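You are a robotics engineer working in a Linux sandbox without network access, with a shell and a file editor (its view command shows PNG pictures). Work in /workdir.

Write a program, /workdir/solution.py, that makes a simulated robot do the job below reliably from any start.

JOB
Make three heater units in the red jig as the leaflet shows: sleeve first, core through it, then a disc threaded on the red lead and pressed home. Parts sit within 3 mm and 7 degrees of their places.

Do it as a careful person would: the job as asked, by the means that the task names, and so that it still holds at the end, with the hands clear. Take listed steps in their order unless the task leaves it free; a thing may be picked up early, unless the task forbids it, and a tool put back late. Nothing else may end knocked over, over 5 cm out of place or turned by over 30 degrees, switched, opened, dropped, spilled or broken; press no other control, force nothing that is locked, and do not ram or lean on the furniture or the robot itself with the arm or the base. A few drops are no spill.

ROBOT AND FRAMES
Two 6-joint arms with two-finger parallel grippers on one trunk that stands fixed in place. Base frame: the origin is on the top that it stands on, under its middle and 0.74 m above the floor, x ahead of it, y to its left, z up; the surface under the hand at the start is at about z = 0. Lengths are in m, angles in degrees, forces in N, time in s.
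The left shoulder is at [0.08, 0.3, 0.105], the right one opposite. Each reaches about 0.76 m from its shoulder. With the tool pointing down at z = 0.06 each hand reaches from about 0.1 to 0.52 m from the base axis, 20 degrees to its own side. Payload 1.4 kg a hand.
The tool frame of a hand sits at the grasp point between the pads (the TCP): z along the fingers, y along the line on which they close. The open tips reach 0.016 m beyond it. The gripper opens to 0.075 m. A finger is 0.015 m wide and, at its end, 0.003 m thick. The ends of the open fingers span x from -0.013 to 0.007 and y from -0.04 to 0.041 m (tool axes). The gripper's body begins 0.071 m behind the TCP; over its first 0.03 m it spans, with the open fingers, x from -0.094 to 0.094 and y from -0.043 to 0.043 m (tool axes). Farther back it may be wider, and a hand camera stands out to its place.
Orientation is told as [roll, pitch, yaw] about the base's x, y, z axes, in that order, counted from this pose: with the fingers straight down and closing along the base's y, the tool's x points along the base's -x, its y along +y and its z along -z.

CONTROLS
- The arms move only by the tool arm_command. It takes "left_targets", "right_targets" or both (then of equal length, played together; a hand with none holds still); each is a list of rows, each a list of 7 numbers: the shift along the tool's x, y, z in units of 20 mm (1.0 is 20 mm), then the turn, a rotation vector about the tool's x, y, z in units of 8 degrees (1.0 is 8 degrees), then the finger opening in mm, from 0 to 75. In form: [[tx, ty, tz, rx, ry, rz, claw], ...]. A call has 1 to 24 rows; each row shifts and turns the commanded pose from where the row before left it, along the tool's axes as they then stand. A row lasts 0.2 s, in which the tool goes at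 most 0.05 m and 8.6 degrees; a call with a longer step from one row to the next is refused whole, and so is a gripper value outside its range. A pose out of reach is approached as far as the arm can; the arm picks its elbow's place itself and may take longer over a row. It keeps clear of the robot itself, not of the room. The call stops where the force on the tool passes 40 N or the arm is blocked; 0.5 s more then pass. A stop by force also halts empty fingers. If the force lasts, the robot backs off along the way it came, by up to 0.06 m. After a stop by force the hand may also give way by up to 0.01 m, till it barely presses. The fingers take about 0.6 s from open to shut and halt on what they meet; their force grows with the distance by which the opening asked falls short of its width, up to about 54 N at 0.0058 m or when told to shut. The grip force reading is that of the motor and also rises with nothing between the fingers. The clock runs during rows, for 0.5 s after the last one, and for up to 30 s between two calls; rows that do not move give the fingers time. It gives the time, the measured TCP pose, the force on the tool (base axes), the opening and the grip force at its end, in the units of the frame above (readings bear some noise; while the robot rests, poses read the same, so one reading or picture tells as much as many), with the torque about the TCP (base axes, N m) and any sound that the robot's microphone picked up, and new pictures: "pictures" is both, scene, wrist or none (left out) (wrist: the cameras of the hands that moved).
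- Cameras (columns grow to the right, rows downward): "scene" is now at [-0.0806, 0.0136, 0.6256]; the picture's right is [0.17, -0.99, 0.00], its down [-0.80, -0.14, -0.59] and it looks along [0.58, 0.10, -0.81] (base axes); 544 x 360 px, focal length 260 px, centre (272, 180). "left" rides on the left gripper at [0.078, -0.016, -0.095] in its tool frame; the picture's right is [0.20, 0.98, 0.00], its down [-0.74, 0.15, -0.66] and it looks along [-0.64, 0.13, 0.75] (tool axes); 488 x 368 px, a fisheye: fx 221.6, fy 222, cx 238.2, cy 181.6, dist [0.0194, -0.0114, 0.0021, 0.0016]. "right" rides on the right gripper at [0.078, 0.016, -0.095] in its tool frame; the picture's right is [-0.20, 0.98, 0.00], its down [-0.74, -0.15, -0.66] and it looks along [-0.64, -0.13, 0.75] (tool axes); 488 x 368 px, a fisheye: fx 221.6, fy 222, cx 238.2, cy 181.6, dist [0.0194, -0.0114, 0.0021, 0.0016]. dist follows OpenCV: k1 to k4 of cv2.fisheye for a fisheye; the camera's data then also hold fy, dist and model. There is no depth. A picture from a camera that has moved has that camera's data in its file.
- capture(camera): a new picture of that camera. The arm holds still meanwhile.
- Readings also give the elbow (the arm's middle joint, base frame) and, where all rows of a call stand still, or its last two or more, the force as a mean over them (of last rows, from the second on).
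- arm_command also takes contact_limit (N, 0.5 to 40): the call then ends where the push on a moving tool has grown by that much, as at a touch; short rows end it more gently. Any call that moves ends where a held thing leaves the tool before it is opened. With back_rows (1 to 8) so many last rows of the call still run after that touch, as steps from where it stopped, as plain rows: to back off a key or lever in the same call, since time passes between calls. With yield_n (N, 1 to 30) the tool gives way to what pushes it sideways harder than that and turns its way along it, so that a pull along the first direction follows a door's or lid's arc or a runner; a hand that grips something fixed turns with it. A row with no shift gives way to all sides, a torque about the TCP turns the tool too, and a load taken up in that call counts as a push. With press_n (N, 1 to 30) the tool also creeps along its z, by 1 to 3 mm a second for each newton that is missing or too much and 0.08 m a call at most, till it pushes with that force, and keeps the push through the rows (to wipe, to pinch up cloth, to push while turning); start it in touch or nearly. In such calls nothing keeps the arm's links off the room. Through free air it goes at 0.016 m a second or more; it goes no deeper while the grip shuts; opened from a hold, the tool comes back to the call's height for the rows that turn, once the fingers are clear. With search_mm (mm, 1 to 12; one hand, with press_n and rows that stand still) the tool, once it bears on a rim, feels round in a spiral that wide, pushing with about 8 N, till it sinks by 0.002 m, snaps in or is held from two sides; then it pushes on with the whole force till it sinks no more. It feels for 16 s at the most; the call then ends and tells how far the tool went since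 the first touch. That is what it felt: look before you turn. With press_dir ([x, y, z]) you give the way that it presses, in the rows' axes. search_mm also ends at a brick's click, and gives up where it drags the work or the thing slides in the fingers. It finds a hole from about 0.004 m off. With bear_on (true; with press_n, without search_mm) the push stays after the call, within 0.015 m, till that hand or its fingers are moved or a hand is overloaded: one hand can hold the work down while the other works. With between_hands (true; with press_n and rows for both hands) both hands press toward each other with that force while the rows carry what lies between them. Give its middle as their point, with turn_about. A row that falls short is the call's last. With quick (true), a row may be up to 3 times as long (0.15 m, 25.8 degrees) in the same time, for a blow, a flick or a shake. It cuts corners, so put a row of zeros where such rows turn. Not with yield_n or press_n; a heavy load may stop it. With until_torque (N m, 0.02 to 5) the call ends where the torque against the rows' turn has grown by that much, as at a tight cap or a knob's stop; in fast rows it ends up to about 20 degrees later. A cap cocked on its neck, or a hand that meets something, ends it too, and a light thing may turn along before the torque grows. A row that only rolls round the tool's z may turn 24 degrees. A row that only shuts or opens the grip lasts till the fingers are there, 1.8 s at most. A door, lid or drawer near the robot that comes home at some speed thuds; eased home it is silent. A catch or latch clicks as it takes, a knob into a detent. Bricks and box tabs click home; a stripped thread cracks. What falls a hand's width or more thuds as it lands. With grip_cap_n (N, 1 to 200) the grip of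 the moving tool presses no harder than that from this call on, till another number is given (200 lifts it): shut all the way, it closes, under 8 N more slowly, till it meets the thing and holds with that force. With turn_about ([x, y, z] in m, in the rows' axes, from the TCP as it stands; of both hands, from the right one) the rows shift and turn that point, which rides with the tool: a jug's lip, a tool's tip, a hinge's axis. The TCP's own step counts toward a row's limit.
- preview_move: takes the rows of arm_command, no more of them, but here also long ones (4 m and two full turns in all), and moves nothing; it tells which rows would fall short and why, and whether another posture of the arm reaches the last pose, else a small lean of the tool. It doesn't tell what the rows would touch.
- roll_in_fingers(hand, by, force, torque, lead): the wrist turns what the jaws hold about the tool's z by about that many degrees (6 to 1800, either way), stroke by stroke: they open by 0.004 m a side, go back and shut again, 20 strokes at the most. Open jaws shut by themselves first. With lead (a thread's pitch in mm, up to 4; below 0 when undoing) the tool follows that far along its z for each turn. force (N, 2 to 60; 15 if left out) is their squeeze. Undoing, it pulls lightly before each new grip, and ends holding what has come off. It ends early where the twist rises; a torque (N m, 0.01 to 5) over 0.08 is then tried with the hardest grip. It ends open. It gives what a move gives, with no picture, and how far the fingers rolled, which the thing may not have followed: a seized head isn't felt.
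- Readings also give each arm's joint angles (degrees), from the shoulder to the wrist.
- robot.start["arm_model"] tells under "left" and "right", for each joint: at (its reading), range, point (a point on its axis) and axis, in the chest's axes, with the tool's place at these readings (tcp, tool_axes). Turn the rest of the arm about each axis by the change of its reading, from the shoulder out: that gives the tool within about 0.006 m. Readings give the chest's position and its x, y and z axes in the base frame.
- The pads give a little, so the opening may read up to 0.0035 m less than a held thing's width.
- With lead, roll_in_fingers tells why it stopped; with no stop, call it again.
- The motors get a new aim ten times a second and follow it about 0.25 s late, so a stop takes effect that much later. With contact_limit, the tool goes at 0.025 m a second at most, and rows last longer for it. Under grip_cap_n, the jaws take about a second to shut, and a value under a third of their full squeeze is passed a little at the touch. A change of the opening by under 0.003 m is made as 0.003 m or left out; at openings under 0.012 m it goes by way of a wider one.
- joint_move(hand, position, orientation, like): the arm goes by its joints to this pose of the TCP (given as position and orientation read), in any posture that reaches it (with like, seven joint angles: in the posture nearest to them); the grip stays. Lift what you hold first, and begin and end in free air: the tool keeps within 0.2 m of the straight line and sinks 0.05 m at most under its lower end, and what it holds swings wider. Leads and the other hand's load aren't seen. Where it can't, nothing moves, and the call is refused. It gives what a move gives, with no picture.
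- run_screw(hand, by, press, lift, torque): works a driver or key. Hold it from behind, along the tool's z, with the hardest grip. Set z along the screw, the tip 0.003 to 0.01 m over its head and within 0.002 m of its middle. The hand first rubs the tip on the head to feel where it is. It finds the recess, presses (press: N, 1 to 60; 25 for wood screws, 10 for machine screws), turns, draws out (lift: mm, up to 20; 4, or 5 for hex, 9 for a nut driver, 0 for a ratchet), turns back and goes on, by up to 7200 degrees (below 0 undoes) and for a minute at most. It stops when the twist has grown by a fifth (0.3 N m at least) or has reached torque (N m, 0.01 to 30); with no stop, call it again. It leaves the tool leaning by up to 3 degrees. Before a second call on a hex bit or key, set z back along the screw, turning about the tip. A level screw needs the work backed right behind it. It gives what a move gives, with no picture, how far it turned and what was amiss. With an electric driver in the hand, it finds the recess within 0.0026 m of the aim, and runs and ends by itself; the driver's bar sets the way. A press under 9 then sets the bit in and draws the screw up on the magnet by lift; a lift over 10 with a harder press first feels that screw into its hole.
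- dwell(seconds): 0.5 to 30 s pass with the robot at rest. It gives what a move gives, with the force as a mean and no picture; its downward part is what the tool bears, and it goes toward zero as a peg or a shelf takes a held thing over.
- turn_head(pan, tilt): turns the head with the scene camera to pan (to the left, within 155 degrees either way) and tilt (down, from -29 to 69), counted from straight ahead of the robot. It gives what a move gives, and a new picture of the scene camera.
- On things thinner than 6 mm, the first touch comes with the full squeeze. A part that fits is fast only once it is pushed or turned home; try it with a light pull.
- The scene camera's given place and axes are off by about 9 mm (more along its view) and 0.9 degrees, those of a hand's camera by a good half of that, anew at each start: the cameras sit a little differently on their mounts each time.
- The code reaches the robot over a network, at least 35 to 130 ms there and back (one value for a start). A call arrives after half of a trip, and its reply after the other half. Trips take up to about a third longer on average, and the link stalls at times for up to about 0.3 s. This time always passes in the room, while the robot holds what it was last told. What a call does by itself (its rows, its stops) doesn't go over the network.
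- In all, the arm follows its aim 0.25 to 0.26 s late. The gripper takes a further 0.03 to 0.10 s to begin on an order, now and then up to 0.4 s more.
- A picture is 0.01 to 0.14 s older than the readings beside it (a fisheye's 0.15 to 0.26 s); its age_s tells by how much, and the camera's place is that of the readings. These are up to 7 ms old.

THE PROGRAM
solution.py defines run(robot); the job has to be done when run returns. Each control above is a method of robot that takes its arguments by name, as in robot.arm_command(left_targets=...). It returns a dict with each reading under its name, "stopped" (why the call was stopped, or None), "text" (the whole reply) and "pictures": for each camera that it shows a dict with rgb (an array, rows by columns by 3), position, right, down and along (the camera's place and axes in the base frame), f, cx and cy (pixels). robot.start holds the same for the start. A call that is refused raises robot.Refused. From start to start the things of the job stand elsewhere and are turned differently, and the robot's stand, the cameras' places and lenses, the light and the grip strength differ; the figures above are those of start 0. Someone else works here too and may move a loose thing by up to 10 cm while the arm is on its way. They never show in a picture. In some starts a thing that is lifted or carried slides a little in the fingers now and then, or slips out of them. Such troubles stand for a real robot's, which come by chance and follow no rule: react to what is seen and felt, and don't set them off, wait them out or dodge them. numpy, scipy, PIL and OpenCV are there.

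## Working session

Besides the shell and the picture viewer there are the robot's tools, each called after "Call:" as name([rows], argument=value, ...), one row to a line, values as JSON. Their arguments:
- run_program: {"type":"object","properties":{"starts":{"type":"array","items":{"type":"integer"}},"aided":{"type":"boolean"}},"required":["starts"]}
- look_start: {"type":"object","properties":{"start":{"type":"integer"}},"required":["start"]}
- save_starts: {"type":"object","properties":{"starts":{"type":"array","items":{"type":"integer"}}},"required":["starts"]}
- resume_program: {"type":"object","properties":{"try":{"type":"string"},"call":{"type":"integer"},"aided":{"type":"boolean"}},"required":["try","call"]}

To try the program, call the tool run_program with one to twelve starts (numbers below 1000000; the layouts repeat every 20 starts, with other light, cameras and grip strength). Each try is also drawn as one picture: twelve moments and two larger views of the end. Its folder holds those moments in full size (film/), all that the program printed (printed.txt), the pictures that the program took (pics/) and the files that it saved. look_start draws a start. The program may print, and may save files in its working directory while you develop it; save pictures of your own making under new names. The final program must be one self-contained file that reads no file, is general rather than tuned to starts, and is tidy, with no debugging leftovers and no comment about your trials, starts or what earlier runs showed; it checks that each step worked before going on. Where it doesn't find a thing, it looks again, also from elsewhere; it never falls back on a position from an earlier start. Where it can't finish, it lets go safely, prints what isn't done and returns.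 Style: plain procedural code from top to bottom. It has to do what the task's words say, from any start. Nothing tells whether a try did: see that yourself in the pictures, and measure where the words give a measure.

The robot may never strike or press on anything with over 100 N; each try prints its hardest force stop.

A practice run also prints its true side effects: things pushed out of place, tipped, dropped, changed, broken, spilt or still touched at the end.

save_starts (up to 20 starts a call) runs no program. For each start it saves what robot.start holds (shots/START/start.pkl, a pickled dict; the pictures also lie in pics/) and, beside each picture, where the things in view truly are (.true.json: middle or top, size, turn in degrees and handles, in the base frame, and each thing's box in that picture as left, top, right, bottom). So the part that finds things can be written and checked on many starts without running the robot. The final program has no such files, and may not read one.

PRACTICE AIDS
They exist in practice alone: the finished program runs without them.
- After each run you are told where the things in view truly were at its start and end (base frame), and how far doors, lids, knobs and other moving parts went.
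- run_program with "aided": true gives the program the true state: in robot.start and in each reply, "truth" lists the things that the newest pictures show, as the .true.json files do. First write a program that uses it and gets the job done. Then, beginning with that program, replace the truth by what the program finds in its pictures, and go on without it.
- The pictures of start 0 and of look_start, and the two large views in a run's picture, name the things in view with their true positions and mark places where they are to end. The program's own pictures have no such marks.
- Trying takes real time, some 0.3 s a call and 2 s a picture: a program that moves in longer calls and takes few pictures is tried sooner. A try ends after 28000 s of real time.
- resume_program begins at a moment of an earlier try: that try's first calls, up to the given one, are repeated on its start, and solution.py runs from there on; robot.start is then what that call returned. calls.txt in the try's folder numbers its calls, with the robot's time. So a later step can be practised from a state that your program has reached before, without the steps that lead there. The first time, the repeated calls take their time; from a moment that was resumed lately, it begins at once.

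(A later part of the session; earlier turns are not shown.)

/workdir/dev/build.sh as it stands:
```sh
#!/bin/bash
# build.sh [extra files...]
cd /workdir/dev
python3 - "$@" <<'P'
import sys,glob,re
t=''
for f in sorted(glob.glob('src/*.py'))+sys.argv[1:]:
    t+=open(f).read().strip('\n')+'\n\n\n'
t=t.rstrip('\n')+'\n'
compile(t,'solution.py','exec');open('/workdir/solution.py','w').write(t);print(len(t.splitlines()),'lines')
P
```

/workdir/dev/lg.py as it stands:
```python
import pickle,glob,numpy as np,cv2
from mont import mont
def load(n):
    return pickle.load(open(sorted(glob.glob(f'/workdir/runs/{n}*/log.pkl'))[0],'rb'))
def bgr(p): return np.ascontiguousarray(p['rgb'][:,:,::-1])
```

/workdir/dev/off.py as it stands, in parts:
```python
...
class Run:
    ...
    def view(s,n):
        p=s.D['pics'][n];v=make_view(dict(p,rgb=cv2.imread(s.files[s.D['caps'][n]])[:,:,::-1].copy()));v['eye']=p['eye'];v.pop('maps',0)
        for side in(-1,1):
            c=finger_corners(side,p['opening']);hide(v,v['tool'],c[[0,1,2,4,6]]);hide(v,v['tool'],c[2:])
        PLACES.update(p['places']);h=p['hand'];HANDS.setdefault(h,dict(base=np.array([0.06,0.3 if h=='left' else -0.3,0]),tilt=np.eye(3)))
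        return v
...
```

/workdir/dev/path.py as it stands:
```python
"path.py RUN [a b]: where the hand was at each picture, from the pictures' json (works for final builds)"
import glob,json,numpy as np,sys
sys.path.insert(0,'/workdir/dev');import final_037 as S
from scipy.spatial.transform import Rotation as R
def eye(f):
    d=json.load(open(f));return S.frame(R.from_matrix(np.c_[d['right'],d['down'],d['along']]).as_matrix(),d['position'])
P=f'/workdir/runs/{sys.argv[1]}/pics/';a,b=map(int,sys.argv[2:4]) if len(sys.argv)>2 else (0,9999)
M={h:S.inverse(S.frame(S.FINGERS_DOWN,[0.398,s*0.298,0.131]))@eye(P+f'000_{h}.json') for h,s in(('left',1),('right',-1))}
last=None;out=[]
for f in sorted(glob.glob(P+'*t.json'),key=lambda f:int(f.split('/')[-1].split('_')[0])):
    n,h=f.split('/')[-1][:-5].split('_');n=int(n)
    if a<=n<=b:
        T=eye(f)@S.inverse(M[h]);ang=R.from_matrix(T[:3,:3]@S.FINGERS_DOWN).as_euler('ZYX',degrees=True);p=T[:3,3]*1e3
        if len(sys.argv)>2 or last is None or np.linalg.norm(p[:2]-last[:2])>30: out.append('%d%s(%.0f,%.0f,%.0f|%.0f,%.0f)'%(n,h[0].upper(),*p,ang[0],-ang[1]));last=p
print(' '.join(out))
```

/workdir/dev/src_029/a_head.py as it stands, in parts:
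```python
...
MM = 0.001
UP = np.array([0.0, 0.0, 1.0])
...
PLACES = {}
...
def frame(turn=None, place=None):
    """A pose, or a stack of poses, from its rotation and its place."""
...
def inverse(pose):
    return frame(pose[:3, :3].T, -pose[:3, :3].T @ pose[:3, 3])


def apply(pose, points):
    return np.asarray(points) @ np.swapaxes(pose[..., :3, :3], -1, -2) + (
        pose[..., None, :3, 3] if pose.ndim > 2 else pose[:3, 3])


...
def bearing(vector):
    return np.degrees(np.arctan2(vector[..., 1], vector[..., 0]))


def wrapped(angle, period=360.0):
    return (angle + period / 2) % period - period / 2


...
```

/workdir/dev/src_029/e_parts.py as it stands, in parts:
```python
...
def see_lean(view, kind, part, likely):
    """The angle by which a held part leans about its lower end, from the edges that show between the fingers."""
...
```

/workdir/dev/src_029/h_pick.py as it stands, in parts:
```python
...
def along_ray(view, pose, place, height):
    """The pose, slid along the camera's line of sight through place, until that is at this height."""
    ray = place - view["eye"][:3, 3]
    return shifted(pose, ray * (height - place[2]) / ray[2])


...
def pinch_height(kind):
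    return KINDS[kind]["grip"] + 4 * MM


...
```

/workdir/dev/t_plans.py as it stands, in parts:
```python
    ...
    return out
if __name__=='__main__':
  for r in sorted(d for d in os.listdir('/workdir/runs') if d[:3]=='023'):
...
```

View /workdir/v/a.png

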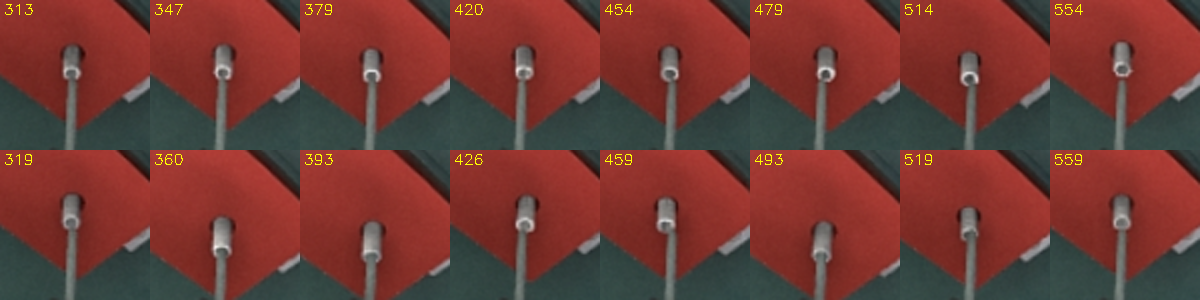

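```bash
cd /workdir; python3 - <<'P'
import cv2,numpy as np
def tile(n):
    im=cv2.imread(f'runs/037_start620105/pics/{n}_left.png')[90:135,232:268];im=cv2.resize(im,(216,270),interpolation=cv2.INTER_CUBIC)
    cv2.putText(im,str(n),(3,14),0,0.5,(0,255,255),1);return im
def tile2(n):
    im=cv2.imread(f'runs/037_start620105/pics/{n}_left.png')[140:185,232:268];im=cv2.resize(im,(216,270),interpolation=cv2.INTER_CUBIC)
    cv2.putText(im,str(n),(3,14),0,0.5,(0,255,255),1);return cv2.convertScaleAbs(im,alpha=1.5)
cv2.imwrite('v/a.png',np.vstack([np.hstack([tile(n) for n in(319,360,393,493,519)]),np.hstack([tile2(n) for n in(274,281,296,330,531)])]))
P
```

```text
(no output)
```

View /workdir/v/a.png

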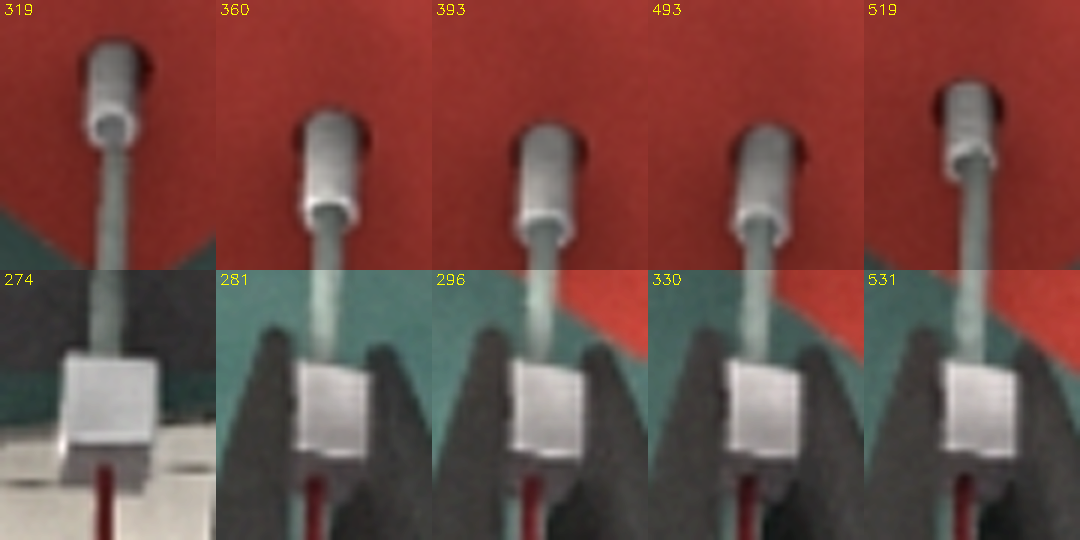

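```bash
cd /workdir; python3 - <<'P'
import glob
ns=sorted(int(f.split('/')[-1].split('_')[0]) for f in glob.glob('runs/037_start620105/pics/*.png'))[3:]
caps=[int(l.split()[0]) for l in open('runs/037_start620105/calls.txt') if 'capture' in l]
print(len(ns),len(caps),{n:c for n,c in zip(ns,caps) if 270<n<362})
P
cat > solution.py <<'P'
import numpy as np
from scipy.spatial.transform import Rotation
def show(r):
    for t in r.get("truth",[]):
        if t["name"].split()[-1] in("core","sleeve") and abs(t["centre"][1]-0.285)<0.02: print("  ",t["name"],t["centre"],t["yaw"],t["tilt"])
def run(robot):
    r=robot.capture(camera="left");show(r)
    print(r["left_position"],r["left_orientation"],r["left_force"],r["left_opening"])
    R=Rotation.from_euler("xyz",r["left_orientation"],degrees=True).as_matrix()@np.diag([-1.,1,-1])
    s=R.T@np.array([0,0,-0.0025])/0.02
    for k in range(12):
        r=robot.arm_command(left_targets=[[*map(float,s),0,0,0,0]],pictures="none")
        extra=[l for l in r['text'].split('\n') if not l.startswith(('left_','right_','left joints allow','right joints allow','time','chest','head','truth'))]
        print(k,r["left_position"],r["left_force"],r["stopped"],' '.join(extra)[:160])
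        if r["left_force"][2]>14: break
    show(robot.capture(camera="left"))
P
```

```text
188 188 {272: 242, 274: 244, 281: 250, 283: 252, 285: 254, 296: 264, 302: 270, 307: 275, 313: 280, 319: 286, 321: 288, 330: 297, 340: 306, 347: 313, 360: 325}
```

Call:
resume_program(try="037_start620105", call=313, aided=true)

```text
start 620105: the program crashed; ended at 322 s after 1 calls; force stops 0; side effects: thr core0 is still touched; picture: runs/038_start620105/film.png
truly, at the start (base frame, m): large core middle [0.365, 0.132, 0.047], turned -107.0 degrees; large core middle [0.354, 0.081, 0.047], turned -98.0 degrees; large core middle [0.347, 0.029, 0.047], turned -89.0 degrees; leaflet middle [0.52, 0.219, 0.133], turned -89.0 degrees; small carton middle [0.557, -0.17, 0.04], turned -93.0 degrees; core holder middle [0.355, 0.08, 0.013], turned -100.0 degrees; shallow disc tray middle [0.102, 0.504, 0.008], turned -91.0 degrees; small carton middle [0.547, 0.65, 0.05], turned -86.0 degrees; sleeve holder middle [0.103, 0.012, 0.008], turned -102.0 degrees
truly, at the end (base frame, m): large sleeve middle [0.177, 0.175, 0.031], turned -89.0 degrees; large core middle [0.183, 0.288, 0.091], turned -60.0 degrees; large sleeve middle [0.177, 0.23, 0.031], turned -43.0 degrees; large core middle [0.354, 0.081, 0.047], turned -98.0 degrees; large sleeve middle [0.177, 0.285, 0.031], turned -2.0 degrees; large core middle [0.347, 0.029, 0.047], turned -89.0 degrees; shallow disc tray middle [0.102, 0.504, 0.008], turned -91.0 degrees; core holder middle [0.355, 0.08, 0.013], turned -100.0 degrees; sleeve holder middle [0.103, 0.012, 0.008], turned -102.0 degrees; leaflet middle [0.52, 0.219, 0.133], turned -89.0 degrees; yellow tray middle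 [0.127, -0.685, 0.013], turned -90.0 degrees; small carton middle [0.557, -0.17, 0.04], turned -93.0 degrees; packet middle [0.177, -0.835, 0.015], turned -76.0 degrees
   large core [0.183, 0.288, 0.091] -60.0 8
   large sleeve [0.177, 0.285, 0.031] -2.0 0
Traceback (most recent call last):
  File "solution.py", line 8, in run
    print(r["left_position"],r["left_orientation"],r["left_force"],r["left_opening"])
          ~^^^^^^^^^^^^^^^^^
KeyError: 'left_position'
```

```bash
cd /workdir/dev; ./build.sh; cat t_lean.py; cat off.py; sed -n 71,118p debug.py | grep -n -A12 "HOLD" | head -30
```

```text
1629 lines
from t_over import *
import re
def raw(view,part,mixes):
    eye = apply(inverse(part), view["eye"][:3, 3]);out=[]
    for mix in mixes:
        outline = arc(SLEEVE_RADIUS, SLEEVE_LENGTH, bearing(eye) + 140, bearing(eye) + 220, 8, mix)
        angles = np.r_[0.0, np.arange(-30, 30.1, 0.5)]
        unmasked = dict(view, clear=np.ones_like(view["clear"]), slopes={})
        scores = rough_scores(unmasked, part @ frame(about_y(angles)), outline, 0.8, 4.0)
        k=np.argmax(scores - 0.02 * angles ** 2);out+=[angles[k],scores[k]]
    return out
rows=[];ims=[]
for r in sorted(d for d in os.listdir('/workdir/runs') if d[:3] in('023','025')):
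    R=Run(r);L=open(R.d+'/log.txt').read().split('\n');first=True
    for i,l in enumerate(L):
        if '> set_in' in l: first=True
        if 'HOLD sleeve' in l and first:
            first=False
            m=re.search(r'pic(\d+) end_shape',L[i-2])
            if not m: continue
            n=int(m.group(1));v=R.view(n);seen=[p for k,kd,g,p,s in R.D['poses'] if k==n][-1];part=[g for k,kd,g,p,s in R.D['poses'] if k==n][-1]
            found=frame(part[:3,:3],along_ray(v,seen,seen[:3,3],PLACES['jig'][2,3]-0.3*MM)[:3,3])
            lean=np.degrees(np.arccos(-v['tool'][2,2]))
            rows.append([lean,int(l.split('tilt')[1])]+raw(v,found,(-PALER,PALER,ANY_CHANGE)))
            ims.append(overlay(v,[(lambda v,e:arc(SLEEVE_RADIUS, SLEEVE_LENGTH, bearing(e) + 140, bearing(e) + 220, 4, PALER),found,(0,255,0))],pixels_of(v,found,[[0,0,.022]])[0],25,3))
rows=np.array(rows);o=np.argsort(rows[:,0]);np.set_printoptions(precision=1);print(rows[o][::2])
ims=[ims[k] for k in o];ims+=[0*ims[0]]*(-len(ims)%10)
cv2.imwrite('/workdir/v/a.png',np.vstack([np.hstack(ims[k:k+10]) for k in range(0,len(ims),10)]))
print(np.abs(rows[:,2::2]).max(0),(np.abs(rows[:,2::2])>4).sum(0))
import glob,pickle,time
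from lg import *
for f in sorted(glob.glob('/workdir/dev/src/*.py')): exec(compile(open(f).read(),f,'exec'))
np.set_printoptions(precision=2,suppress=True,linewidth=200)
def overlay(view,items,centre=None,half=40,scale=5):
    im=np.ascontiguousarray(view['rgb'][:,:,::-1]).copy()
    if centre is None: x0,y0=0,0
    else:
        x0=int(np.clip(centre[0]-half,0,im.shape[1]-2*half));y0=int(np.clip(centre[1]-half,0,im.shape[0]-2*half));im=im[y0:y0+2*half,x0:x0+2*half]
    im=cv2.resize(im,None,fx=scale,fy=scale,interpolation=cv2.INTER_CUBIC)
    for shape,pose,col in items:
        o=shape(view,apply(inverse(pose),view['eye'][:3,3]));px,n,seen=outline_pixels(view,pose,o)
        for p,s in zip(px,seen):
            q=(p-[x0,y0]+0.5)*scale-0.5
            if np.abs(q).max()<5000: cv2.circle(im,tuple(np.round(q*16).astype(int).tolist()),16 if scale>1.6 else 8,col if s else (255,0,255),-1,cv2.LINE_AA,4)
    return im
def relook(reply,hand):
    global take_picture
    LINK['reply']=reply
    take_picture=lambda c: make_view(reply['pictures'][c])
    return look(hand)
class Run:
    def __init__(s,n):
        s.d=sorted(glob.glob(f'/workdir/runs/{n}')+glob.glob(f'/workdir/runs/{n}_*'))[0];s.D=pickle.load(open(s.d+'/dbg.pkl','rb'))
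        f=sorted(glob.glob(s.d+'/pics/*.png'),key=lambda f:(int(f.split('/')[-1].split('_')[0]),f));s.files=[x for x in f if not x.split('/')[-1].startswith('000_')]
    def view(s,n):
        p=s.D['pics'][n];v=make_view(dict(p,rgb=cv2.imread(s.files[s.D['caps'][n]])[:,:,::-1].copy()));v['eye']=p['eye'];v.pop('maps',0)
        for side in(-1,1):
            c=finger_corners(side,p['opening']);hide(v,v['tool'],c[[0,1,2,4,6]]);hide(v,v['tool'],c[2:])
        PLACES.update(p['places']);h=p['hand'];HANDS.setdefault(h,dict(base=np.array([0.06,0.3 if h=='left' else -0.3,0]),tilt=np.eye(3)))
        return v
def rep_(t,P,r): print(t,P[:3,3]*1e3,'yaw %.1f'%bearing(P[:3,0]),'tilt',np.degrees(P[:2,2]),'sh %.2f seen %.2f sw %.2f sc %.0f'%(r['share'],r['seen'],r['swell'],r['score']))
5:    say('HOLD disc', 'd', d[:3, 3] * 1e3, np.degrees(step_of(d)[3:]), TRUE('disc', view))
6-    return r
7-def TRUE(kind, view=None):
8-    n = max(_D['pics']); tool = _D['pics'][n]['tool']; ts = [t for t in _D.get('truth', {}).get(n, []) if t['name'].endswith(kind)]
9-    if not ts: return ''
10-    t = min(ts, key=lambda t: np.linalg.norm(np.array(t['centre']) - tool[:3, 3]))
11-    return 'true %s z%d tilt %d' % (np.round(np.array(t['centre'][:2]) * 1e3), round(t['foot_top_z'][0] * 1e3), t['tilt'])
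12-_chk = feel_held
13-def feel_held(kind, grip, held, mouth):
14-    r = _chk(kind, grip, held, mouth); d = inverse(held) @ r
15:    say('HOLD', kind, 'd', d[:3, 3] * 1e3, np.degrees(step_of(d)[3:]), 'mouth', mouth * 1e3, TRUE(kind))
16-    return r
17-_ins = insert
18-def insert(kind, grip, held, mouth, offset):
19-    r = _ins(kind, grip, held, mouth, offset)
20-    say('INSERT', kind, 'offset', offset * 1e3, 'above seat %.1f' % ((r - KINDS[kind]['seat']) * 1e3), 'set', grip['set'], 'miss', (apply(tool_pose(grip['hand']), held[:3, 3]) - apply(PLACES['jig'], mouth))[:2] * 1e3, 'F', force_on(grip['hand']), TRUE(kind))
21-    return r
22-_spot = spot_block
23-def spot_block(view, name, *a, **k):
24-    r = _spot(view, name, *a, **k)
25-    if 'dist' not in view or a[1] > 0.1: say('spot', name, r)
26-    return r
27-for _n in 'find_mount survey take_stock choose_grip pick set_in press_home is_seated find_stray lay_down press_loose_disc'.split():
```

```bash
cd /workdir/dev; cat > t_lean2.py <<'P'
from off import *
import re,os
def collect():
    data=[]
    for r in sorted(d for d in os.listdir('/workdir/runs') if d[:3] in('018','021','022','023','025','028','031','033','039','040')):
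        try: R=Run(r);L=open(R.d+'/log.txt').read().split('\n')
        except Exception: continue
        for i,l in enumerate(L):
            if 'HOLD core' in l and 'tilt' in l:
                m=re.search(r'pic(\d+) end_shape',L[i-2]+L[i-1])
                if not m: continue
                n=int(m.group(1))
                try: v=R.view(n)
                except Exception: continue
                _,_,part,seen,sh=[x for x in R.D['poses'] if x[0]==n][-1]
                if sh<0.45: continue
                found=frame(part[:3,:3],along_ray(v,seen,seen[:3,3],PLACES['jig'][2,3]-0.3*MM)[:3,3])
                pinch=apply(inverse(found)@part,pinch_height('core')*UP)
                t=min((t for t in R.D['truth'][n] if t['name'].endswith('core')),key=lambda t:np.linalg.norm(np.array(t['centre'])-v['tool'][:3,3]))
                data.append(dict(run=r,n=n,view={k:x for k,x in v.items() if k not in('image',)},found=found,pinch=pinch,tilt=t['tilt'],yaw=wrapped(t['yaw']-bearing(found[:3,0]),90)))
    pickle.dump(data,open('/tmp/leans.pkl','wb'));return data
data=collect() if 'new' in sys.argv or not os.path.exists('/tmp/leans.pkl') else pickle.load(open('/tmp/leans.pkl','rb'))
for d in data:
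    d['view']['image']=d['view']['rgb'].astype(np.float32);p=d['pinch']
    d['likely']=np.degrees(np.arctan2(p[0]-np.clip(p[0],-5*MM,5*MM),p[2]))
def report(name,f):
    est=np.array([f(d) for d in data]);est=np.where(np.abs(est)>2,est,0);true=np.array([d['tilt'] for d in data])
    err=np.abs(np.abs(est)-true)
    print(name,len(data),'err>3:',(err>3).sum(),[(data[k]['run'],data[k]['n'],float(est[k]),int(true[k])) for k in np.where(err>3)[0]][:10]);return est,true
if __name__=='__main__':
    est,true=report('now',lambda d:see_lean(d['view'],'core',d['found'],d['likely']))
    print('true tilt histogram',np.bincount(true))
    print([(float(e),int(t),round(d['likely']),round(d['pinch'][0]*1e3,1)) for e,t,d in zip(est,true,data) if e or t>3])
P
python3 -c "import sys;sys.argv=['x','new'];exec(open('t_lean2.py').read().replace('import re,os','import re,os,sys'))"; sed -i 's/import re,os/import re,os,sys/' t_lean2.py
```

```text
now 138 err>3: 0 []
true tilt histogram [25 84 25  3  1]
[(-3.0, 4, 0, np.float64(-0.1)), (2.5, 1, 0, np.float64(3.5)), (2.5, 1, 0, np.float64(0.4))]
```

```bash
cd /workdir; md5sum solution.py dev/final_037.py; wc -l solution.py dev/src/*.py; ls
```

```text
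0da88f94df0bb001f29c199abce4d97d  solution.py
0da88f94df0bb001f29c199abce4d97d  dev/final_037.py
  1629 solution.py
   148 dev/src/a_head.py
   187 dev/src/b_motion.py
   183 dev/src/c_vision.py
   132 dev/src/d_things.py
   209 dev/src/e_parts.py
   182 dev/src/f_plan.py
   177 dev/src/g_survey.py
   125 dev/src/h_pick.py
   202 dev/src/i_set.py
    73 dev/src/k_run.py
  3247 total
dev
pics
runs
shots
solution.py
start0
v
```

```bash
cd /workdir/dev; cat src/i_set.py
```

```text
# ---------------------------------------------------------------- fitting a part

# Where each try aims, ahead of and beside the place that the camera gives, in units of the part's play.
# A part that was swung upright sits a little forward in the fingers.
TRIES = np.array([[0, 0, 0], [0, 0, 0], [-1, 0, 0], [1, 0, 0], [0, 1, 0], [0, -1, 0], [-2, 0, 0], [2, 0, 0]])
TRIES_RAISED = np.array([[-0.7, 0, 0], [-1.7, 0, 0], [0.4, 0, 0]])


def see_seated(view, kind, hole, slack=0.2):
    """Fits a part at its seat in the jig, with this much doubt in mm about its height."""
    seat = KINDS[kind]["seat"]
    sunk = {"sleeve": MM - seat, "core": PIN_LENGTH, "disc": 0.0}[kind]
    lean = 2.5 if kind == "disc" else 1.2
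    doubt = spread((0.5, 0.5, slack), (lean, lean, 12 if kind == "core" else 1))
    guess = socket("jig", hole, seat) @ frame(about_z(TURNS.get(hole, 0.0)))
    return see_part(view, kind, guess, doubt, sunk, pivot=-seat)


def find_mouth(view, kind, hole):
    """Where the part's lower end has to go in, in the jig's frame."""
    mouth = socket("jig", hole, KINDS[kind]["seat"] + KINDS[kind]["depth"])[:3, 3]
    if kind != "sleeve":
        below, length = ("sleeve", SLEEVE_LENGTH) if kind == "core" else ("core", CORE_LENGTH)
        pose, report = see_seated(view, below, hole)
        if report["share"] > 0.5:
            mouth = apply(pose, length * UP)
    return apply(inverse(PLACES["jig"]), mouth)


def over(grip, held, place, by=0.0):
    """The tool's pose that holds the part upright with its lower end at this place of the jig, plus by."""
    axes = hand_axes(*grip["set"])
    turn = turn_onto(axes @ held[:3, 2], UP) @ axes
    return frame(turn, apply(PLACES["jig"], place) + by - turn @ held[:3, 3])


def look_at_jig(hand):
    view = look(hand)
    sight_block(hand, view, "jig", close=True)
    return view


def see_held_disc(view, held):
    """The disc's pose in the tool frame as this picture shows it."""
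    pose, report = see_part(view, "disc", view["tool"] @ held, spread((0.4, 0.6, 2), (1.5, 6, 1)), pivot=5 * MM)
    return inverse(view["tool"]) @ pose if report["share"] > 0.5 else held


def see_touching(view, kind, held):
    """The pose in the tool frame of a sleeve or core whose lower end touches the jig's top."""
    part = view["tool"] @ held
    seen, report = fit([view], end_shape(kind), part, spread((0.01, 1.2, 4), (1, 0.01, 0.01)), blurs=(3, 2, 1.5, 1))
    if report["share"] < 0.45:
        return held
    found = frame(part[:3, :3], along_ray(view, seen, seen[:3, 3], PLACES["jig"][2, 3] - 0.3 * MM)[:3, 3])
    pinch = apply(inverse(found) @ part, pinch_height(kind) * UP)
    swung = pinch[0] - np.clip(pinch[0], -5 * MM, 5 * MM)
    lean = see_lean(view, kind, found, np.degrees(np.arctan2(swung, pinch[2])))
    if abs(lean) > (8.0 if kind == "sleeve" else 2.0):
        found = found @ frame(about_y(lean))
    return inverse(view["tool"]) @ found


def feel_held(kind, grip, held, mouth):
    """Touches a sleeve or core down beside its hole. There one picture tells just where its end is."""
    hand, aside = grip["hand"], PLACES["jig"][:3, :3].T @ about_z(grip["set"][0])[:, 1]
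    spot = (mouth + 0.013 * aside * (-1 if aside @ mouth > 0 else 1)) * [1, 1, 0]
    move(hand, over(grip, held, spot, (mouth[2] + 0.010) * UP), stride=0.012)
    move(hand, over(grip, held, spot, 0.007 * UP), stride=0.008)
    if lower(hand, 0.018):
        held = see_touching(look_at_jig(hand), kind, held)
    rise(hand, mouth[2] + 0.010)
    return held


def insert(kind, grip, held, mouth, offset):
    """One try at the mouth. Returns the height over the jig's top that the part's lower end gets down to."""
    hand = grip["hand"]
    move(hand, over(grip, held, mouth, offset + 0.010 * UP), stride=0.012)
    for gap in (0.005, 0.003, 0.003, 0.003):
        settle(hand, over(grip, held, mouth, offset + gap * UP))
        look_at_jig(hand)
        if gap < 0.004 and apart(tool_pose(hand), over(grip, held, mouth, offset)) < 0.6 * MM:
            break
    if holding(hand, kind) and not lower(hand, 0.009, limit=5.0):
        lower(hand, KINDS[kind]["depth"], 2.5 * MM, 8.0)
    return apply(inverse(PLACES["jig"]) @ look_at_jig(hand)["tool"], held[:3, 3])[2]


def hover(grip, held, mouth):
    """Holds the part well above the mouth until two pictures agree on the jig. Returns the last one, or None."""
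    hand = grip["hand"]
    for _ in range(4):
        before, view = PLACES["jig"], look(hand)
        if sight_block(hand, view, "jig") and np.linalg.norm((PLACES["jig"] - before)[:3, 3]) < 3 * MM:
            return view
        settle(hand, within_reach(hand, over(grip, held, mouth, 0.025 * UP)), within=2 * MM)
    return None


def press_home(hand):
    """Pushes the held disc down its lead. Returns True once it has snapped home."""
    for _ in range(12):
        if "snap" in LINK["heard"] or not command(hand, [shifted(HANDS[hand]["aim"], -2 * MM * UP)]):
            break
    return "snap" in LINK["heard"]


def set_in(kind, grip, held):
    """Puts the held part in. Returns True once a disc has snapped home, or another part is well into its hole."""
    hand, hole, facts = grip["hand"], grip["hole"], KINDS[kind]
    mouth = apply(inverse(PLACES["jig"]), socket("jig", hole, facts["seat"] + facts["depth"])[:3, 3])
    LINK["heard"] = ""
    if not travel(hand, over(grip, held, mouth, 0.032 * UP)):
        return False
    raised = is_lying(grip["source"])
    for offset in facts["play"] * (TRIES_RAISED if raised else TRIES):
        view = hover(grip, held, mouth)
        if view is None or not holding(hand, kind):
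            return False
        mouth = find_mouth(view, kind, hole)
        if not raised:
            held = see_held_disc(view, held) if kind == "disc" else feel_held(kind, grip, held, mouth)
        height = insert(kind, grip, held, mouth, about_z(grip["set"][0]) @ offset)
        if not holding(hand, kind):
            return "snap" in LINK["heard"]
        if kind == "disc" and ("snap" in LINK["heard"] or height < facts["seat"] + 0.010 and press_home(hand)):
            return True
        if kind != "disc" and height < -0.006:
            return True
        rise(hand, mouth[2] - height + 0.028)
        if kind == "disc" and height < facts["seat"] + 0.010:
            break
    return False


def press_loose_disc(grip):
    """If the disc has slipped onto its lead, the fingertips press it home. Returns True once it has snapped."""
    hand = grip["hand"]
    travel(hand, at_seat("disc", grip, 0.05))
    view = look(hand)
    if not sight_block(hand, view, "jig"):
        return False
    if refind(view, "disc", socket("jig", grip["hole"], KINDS["disc"]["seat"] + 3 * MM), (5.5, 5.5, 3)) is None:
        return False
    set_fingers(hand, 0.014)
    settle(hand, at_seat("disc", grip, DISC_HEIGHT + 0.014), within=MM)
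    home = lower(hand, 0.02) and press_home(hand)
    rise(hand, 0.06)
    return home


def let_go(hand, kind):
    move(hand, tool_pose(hand))
    set_fingers(hand, KINDS[kind]["opening"])
    rise(hand, 0.06)


def place_to_lay(kind, grip, held, holes):
    """A block's name, a spot on its top and the tool's pose there. A lying part is to be easy to swing up again."""
    hand, source = grip["hand"], grip["source"]
    names, along, turns = zip(*itertools.product(("sleeve holder", "core holder", "jig"),
                                                 np.arange(-0.065, 0.066, 0.013), np.arange(0.0, 360.0, 15.0)))
    spots = np.array([np.r_[apply(PLACES[name], [x, 0, 0])[:2], floor_on(name)] for name, x in zip(names, along)])
    moves = frame(about_z(np.array(turns)), spots)
    poses = moves @ shifted(at_source(kind, grip, source), -foot_of(kind, source))
    to_holes = np.min([apart(moves, socket("jig", hole)) for hole in range(3)], axis=0)
    costs = low_costs(hand, kind, poses) + 100.0 * (to_holes < 0.02)
    way = plan_raising(kind, holes, poses @ held, costs)["way"] if is_lying(source) else np.argmin(costs)
    return names[way], np.array([along[way], 0.0, 0.0]), shifted(poses[way], -spots[way])


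def lay_down(kind, grip, held, holes):
    """Puts the held part down gently on top of a block."""
    hand = grip["hand"]
    name, spot, pose = place_to_lay(kind, grip, held, holes)
    travel(hand, shifted(pose, apply(PLACES[name], spot) + 0.05 * UP))
    for height in (0.025, 0.008):
        sight_block(hand, look(hand), name)
        settle(hand, shifted(pose, apply(PLACES[name], spot) + height * UP), within=2 * MM)
    LINK["last seen"] = apply(PLACES[name], spot)
    if holding(hand, kind):
        lower(hand, 0.03, 2 * MM)
    let_go(hand, kind)


def is_seated(kind, grip):
    """Looks whether the part sits at its place, from where the hand is and then from two other sides.

    Only a slanted view counts: from straight above, an empty hole looks like a sleeve.
    """
    hand, hole, height = grip["hand"], grip["hole"], KINDS[kind]["seat"]
    for turn in (0, 25, -25):
        if turn:
            travel(hand, at_seat(kind, dict(grip, set=(grip["set"][0] + turn, 15)), 0.06))
        view = look(hand)
        if sight_block(hand, view, "jig") and unit((view["eye"] - socket("jig", hole))[:3, 3])[2] < 0.94:
            pose, report = see_seated(view, kind, hole, 0.2 if kind == "disc" else 1.5)
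            seat = socket("jig", hole, height)
            if report["share"] > 0.65 and abs(pose - seat)[2, 3] < 2 * MM and apart(pose, seat) < 5 * MM:
                return True
    return False
```

```bash
cd /workdir/dev; cat src/d_things.py src/k_run.py; cat t_lean2.py
```

```text
# ---------------------------------------------------------------- the cameras' mounts

def fingers_outline(view, eye):
    parts = []
    for side in (-1, 1):
        tip, taper, kink, knuckle, heel, root = finger_corners(side, view["opening"])[:6]
        edges = [(taper, kink, 8), (kink, knuckle, 14)]
        if side * (heel[1] - eye[1]) > 4 * MM:
            edges.append((root, heel, 14))
        for a, b, count in edges:
            a, b = a + 0.12 * (b - a), b + 0.12 * (a - b)
            parts.append(line(*((b, a) if side < 0 else (a, b))[::-1], count, -BRIGHTER))
        ahead = unit(tip - (kink + 0.7 * heel + 0.3 * root) / 2)
        across = unit(np.cross(ahead, tip - eye))
        parts.append(line(tip - 1e-5 * across, tip + 1e-5 * across, 3, -BRIGHTER))
    return np.vstack(parts)


def find_mount(hand):
    """Finds where the hand's camera really sits, from the outline of its fingers against the wall."""
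    side = np.sign(HANDS[hand]["base"][1])
    for yaw, lean in ((10, 58), (35, 66), (-10, 70)):
        travel(hand, frame(hand_axes(side * yaw, lean), HANDS[hand]["base"] + [0.23, side * 0.15, 0.19]))
        views = []
        for opening in (0.075, 0.026):
            opening = set_fingers(hand, opening)
            views.append(dict(take_picture(hand), eye=HANDS[hand]["mount"], opening=opening))
        fingers, report = fit(views, fingers_outline, np.eye(4), spread(5, 0.3), blurs=(6, 4, 2, 1.5))
        if report["share"] > 0.75:
            HANDS[hand]["mount"] = inverse(fingers) @ HANDS[hand]["mount"]
            return True
    return False


# ---------------------------------------------------------------- jig, holders and tray

def colour_maps(view):
    """How much each pixel looks like the jig, a holder, the tray, the table or a white part (0 to 1)."""
    if "maps" not in view:
        r, g, b = cv2.GaussianBlur(view["image"], (0, 0), 0.8).transpose(2, 0, 1)
        total = r + g + b + 30
        red = np.clip(10 * (r - np.maximum(g, b)) / total - 0.3, 0, 1)
        blue = np.clip(12 * (b - g) / total - 0.7, 0, 1)
        greenish = (g - r) / total
        mat = (greenish > 0.04) & (blue == 0) & (view["clear"] > 0)
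        usual, level = (np.median(greenish[mat]), np.median(g[mat])) if mat.any() else (0.1, 80.0)
        table = np.clip(2.5 * greenish / usual - 0.6, 0, 1) * (1 - blue)
        plain = (1 - table) * (1 - red) * (1 - blue)
        bright = np.clip(2 * np.minimum(r, g) / level - 2.4, 0, 1)
        view["maps"] = {"jig": red, "tray": blue, "table": table, "white": bright * (1 - red),
                        "sleeve holder": plain * (1 - bright), "core holder": plain * (1 - bright)}
    return view["maps"]


def plan_view(view, values, height, centre, span, cell):
    """A map of the picture's values on a level plane: the map and its cells' places."""
    steps = np.arange(-span, span + cell / 2, cell)
    places = np.stack(np.meshgrid(centre[0] + steps, centre[1] + steps, [height], indexing="ij"), -1)[:, :, 0]
    pixels = pixels_of(view, np.eye(4), places.reshape(-1, 3)).reshape(len(steps), -1, 2)
    return sample((values * view["clear"]).astype(np.float32), pixels), places


def spot_block(view, name, centre, span, avoid=()):
    """The level rectangle near centre that looks most like the block: its pose and a score up to 1."""
    length, width, _, top = BLOCKS[name]
    maps, cell, rim = colour_maps(view), 0.004, 0.018
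    span += 0.14
    own, places = plan_view(view, maps[name], top - 2 * MM, centre, span, cell)
    table, _ = plan_view(view, maps["table"], top - 2 * MM, centre, span, cell)
    white, _ = plan_view(view, maps["white"], top - 2 * MM, centre, span, cell)
    allowed = np.abs(places[..., :2] - centre[:2]).max(-1) < span - 0.14
    for other in avoid:
        allowed &= np.linalg.norm(places[..., :2] - other[:2], axis=-1) > 0.055
    size = int((np.hypot(length, width) / 2 + rim) / cell) + 1
    grid = np.moveaxis(np.mgrid[-size:size + 1, -size:size + 1, 0:1][..., 0], 0, -1) * cell
    best = None, -np.inf
    for yaw in range(-180, 0, 3):
        beyond = (np.abs(grid @ about_z(yaw))[..., :2] - [length / 2, width / 2]).max(-1)
        inner = np.clip(0.5 - beyond / cell, 0, 1).astype(np.float32)
        ring = (1 - inner) * (beyond < rim)
        scores = (cv2.filter2D(own - table - 0.3 * white, -1, inner / inner.sum())
                  + cv2.filter2D(table - own, -1, ring / ring.sum())) / 2
        at = np.unravel_index(np.argmax(np.where(allowed, scores, -np.inf)), scores.shape)
        if scores[at] > best[1]:
            best = frame(about_z(yaw), np.r_[places[at][:2], top]), scores[at]
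    return best


def block_shape(name):
    length, width, side, _ = BLOCKS[name]
    fold, bevel = (REDDER, 0.5 * MM) if name == "jig" else (BRIGHTER, 0.0)
    corners = CORNERS * [length / 2, width / 2, 0] - bevel * UP

    def shape(view, eye):
        parts = []
        for a, b in zip(corners, np.roll(corners, -1, axis=0)):
            along = unit(b - a)
            a, b = a + 3 * MM * along, b - 3 * MM * along
            count = int(np.linalg.norm(b - a) / (3.5 * MM))
            facing = unit(eye - (a + b) / 2) @ np.cross(along, UP)
            grazing = 0.06 < facing < 0.15
            parts.append(line(a, b, count // 3 if grazing else count, fold if facing > 0.06 else REDDER))
            if facing > 0.25:
                parts.append(line(a - side * UP, b - side * UP, count // 2, REDDER))
        return np.vstack(parts)
    return shape


def sight_block(hand, view, name, close=False):
    """Updates the place of the block and of the parts on it, and the hand's tilt, as the block stands level."""
    shape, guess, faint = block_shape(name), PLACES[name], 3.0 if name == "jig" else 1.5
    if close:
        pose, report = fit([view], shape, guess, spread(2.0, (0.5, 0.5, 1.0)), faint, (2, 1.5))
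    else:
        starts = [guess, spot_block(view, name, guess[:3, 3], 0.03)[0]]
        pose, report = max((fit([view], shape, start, spread((8, 8, 7), (2, 2, 3)), faint, (6, 4, 2, 1.5))
                            for start in starts), key=lambda found: found[1]["score"])
    if report["share"] < 0.35 or report["seen"] < 0.3:
        return False
    if pose[:3, 0] @ guess[:3, 0] < 0:
        pose = pose @ frame(about_z(180))
    level, tcp = turn_onto(pose[:3, 2], UP), view["tool"][:3, 3]
    swing = arm_turn(hand, tcp)
    HANDS[hand]["tilt"] = swing.T @ level @ swing @ HANDS[hand]["tilt"]
    level = frame(level, tcp - level @ tcp)
    for part in itertools.chain(*STOCK.values()):
        if outside(name, part[:3, 3]) < 0:
            part[:] = level @ pose @ inverse(guess) @ part
    view["tool"], view["eye"], PLACES[name] = level @ view["tool"], level @ view["eye"], level @ pose
    view["over"] = name
    return True
# ---------------------------------------------------------------- the job

def add_part(kind, holes, setbacks):
    """Fetches one part and fits it at one of these holes. Returns False if there is none to be had."""
    if len(STOCK[kind]) < len(holes):
        take_stock(kind)
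    if len(STOCK[kind]) < (len(holes) if setbacks else 1) and setbacks < 9:
        STOCK[kind] += find_stray(kind)
    grip = choose_grip(kind, holes)
    if grip is None:
        return False
    hand, held = grip["hand"], pick(kind, grip)
    if held is None:
        TROUBLES.append((hand, at_source(kind, grip, grip["source"])))
        STOCK[kind] = []
        return True
    if "hole" not in grip:
        lay_down(kind, grip, held, holes)
        return True
    home = set_in(kind, grip, held)
    if not home and holding(hand, kind):
        TROUBLES.append((hand, at_seat(kind, grip)))
        lay_down(kind, grip, held, holes)
        return True
    let_go(hand, kind)
    if kind == "core":
        TURNS[grip["hole"]] = grip["set"][0] - bearing(PLACES["jig"][:3, 0])
    if (kind != "disc" or home or press_loose_disc(grip)) and is_seated(kind, grip):
        UNITS[grip["hole"]] += 1
    return True


def make_units():
    for hand in HANDS:
        if not find_mount(hand):
            print(f"The {hand} camera doesn't make out its fingers; its given place has to do.")
    if not find_things():
        print("The jig, the holders or the tray can't be found.")
        return
    for count, kind in enumerate(KINDS):
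        for attempt in range(14):
            holes = [hole for hole in range(3) if UNITS[hole] == count]
            if not holes or not add_part(kind, holes, setbacks=attempt - UNITS.count(count + 1)):
                break
    use(None)


def give_up():
    """Sets a part that is still held down on whatever is under it."""
    for hand, kind in itertools.product(HANDS, KINDS):
        if HANDS[hand]["opening"] == 0 and holding(hand, kind):
            HANDS[hand]["aim"] = reading(hand)
            lower(hand, reading(hand)[2, 3], 3 * MM)
            let_go(hand, kind)


def run(robot):
    for record in (PLACES, TURNS, TROUBLES):
        record.clear()
    LINK.update(robot=robot, reply=robot.start, heard="")
    UNITS[:] = [0, 0, 0]
    STOCK.update(sleeve=[], core=[], disc=[])
    for hand, side in (("left", 1), ("right", -1)):
        HANDS[hand] = {"base": np.array([0.06, 0.3 * side, 0.0]), "aim": reading(hand), "busy": True,
                       "opening": 0.075, "tilt": np.eye(3), "lag": np.zeros(3),
                       "mount": inverse(reading(hand)) @ take_picture(hand)["eye"]}
    try:
        make_units()
    except robot.Refused as refusal:
        print("The robot refused to go on:", refusal)
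        give_up()
    for hole, count in enumerate(UNITS):
        print(f"Unit {hole + 1} " + ("is done." if count == 3 else f"lacks: {', '.join(list(KINDS)[count:])}."))
from off import *
import re,os,sys
def collect():
    data=[]
    for r in sorted(d for d in os.listdir('/workdir/runs') if d[:3] in('018','021','022','023','025','028','031','033','039','040')):
        try: R=Run(r);L=open(R.d+'/log.txt').read().split('\n')
        except Exception: continue
        for i,l in enumerate(L):
            if 'HOLD core' in l and 'tilt' in l:
                m=re.search(r'pic(\d+) end_shape',L[i-2]+L[i-1])
                if not m: continue
                n=int(m.group(1))
                try: v=R.view(n)
                except Exception: continue
                _,_,part,seen,sh=[x for x in R.D['poses'] if x[0]==n][-1]
                if sh<0.45: continue
                found=frame(part[:3,:3],along_ray(v,seen,seen[:3,3],PLACES['jig'][2,3]-0.3*MM)[:3,3])
                pinch=apply(inverse(found)@part,pinch_height('core')*UP)
                t=min((t for t in R.D['truth'][n] if t['name'].endswith('core')),key=lambda t:np.linalg.norm(np.array(t['centre'])-v['tool'][:3,3]))
                data.append(dict(run=r,n=n,view={k:x for k,x in v.items() if k not in('image',)},found=found,pinch=pinch,tilt=t['tilt'],yaw=wrapped(t['yaw']-bearing(found[:3,0]),90)))
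    pickle.dump(data,open('/tmp/leans.pkl','wb'));return data
data=collect() if 'new' in sys.argv or not os.path.exists('/tmp/leans.pkl') else pickle.load(open('/tmp/leans.pkl','rb'))
for d in data:
    d['view']['image']=d['view']['rgb'].astype(np.float32);p=d['pinch']
    d['likely']=np.degrees(np.arctan2(p[0]-np.clip(p[0],-5*MM,5*MM),p[2]))
def report(name,f):
    est=np.array([f(d) for d in data]);est=np.where(np.abs(est)>2,est,0);true=np.array([d['tilt'] for d in data])
    err=np.abs(np.abs(est)-true)
    print(name,len(data),'err>3:',(err>3).sum(),[(data[k]['run'],data[k]['n'],float(est[k]),int(true[k])) for k in np.where(err>3)[0]][:10]);return est,true
if __name__=='__main__':
    est,true=report('now',lambda d:see_lean(d['view'],'core',d['found'],d['likely']))
    print('true tilt histogram',np.bincount(true))
    print([(float(e),int(t),round(d['likely']),round(d['pinch'][0]*1e3,1)) for e,t,d in zip(est,true,data) if e or t>3])
```

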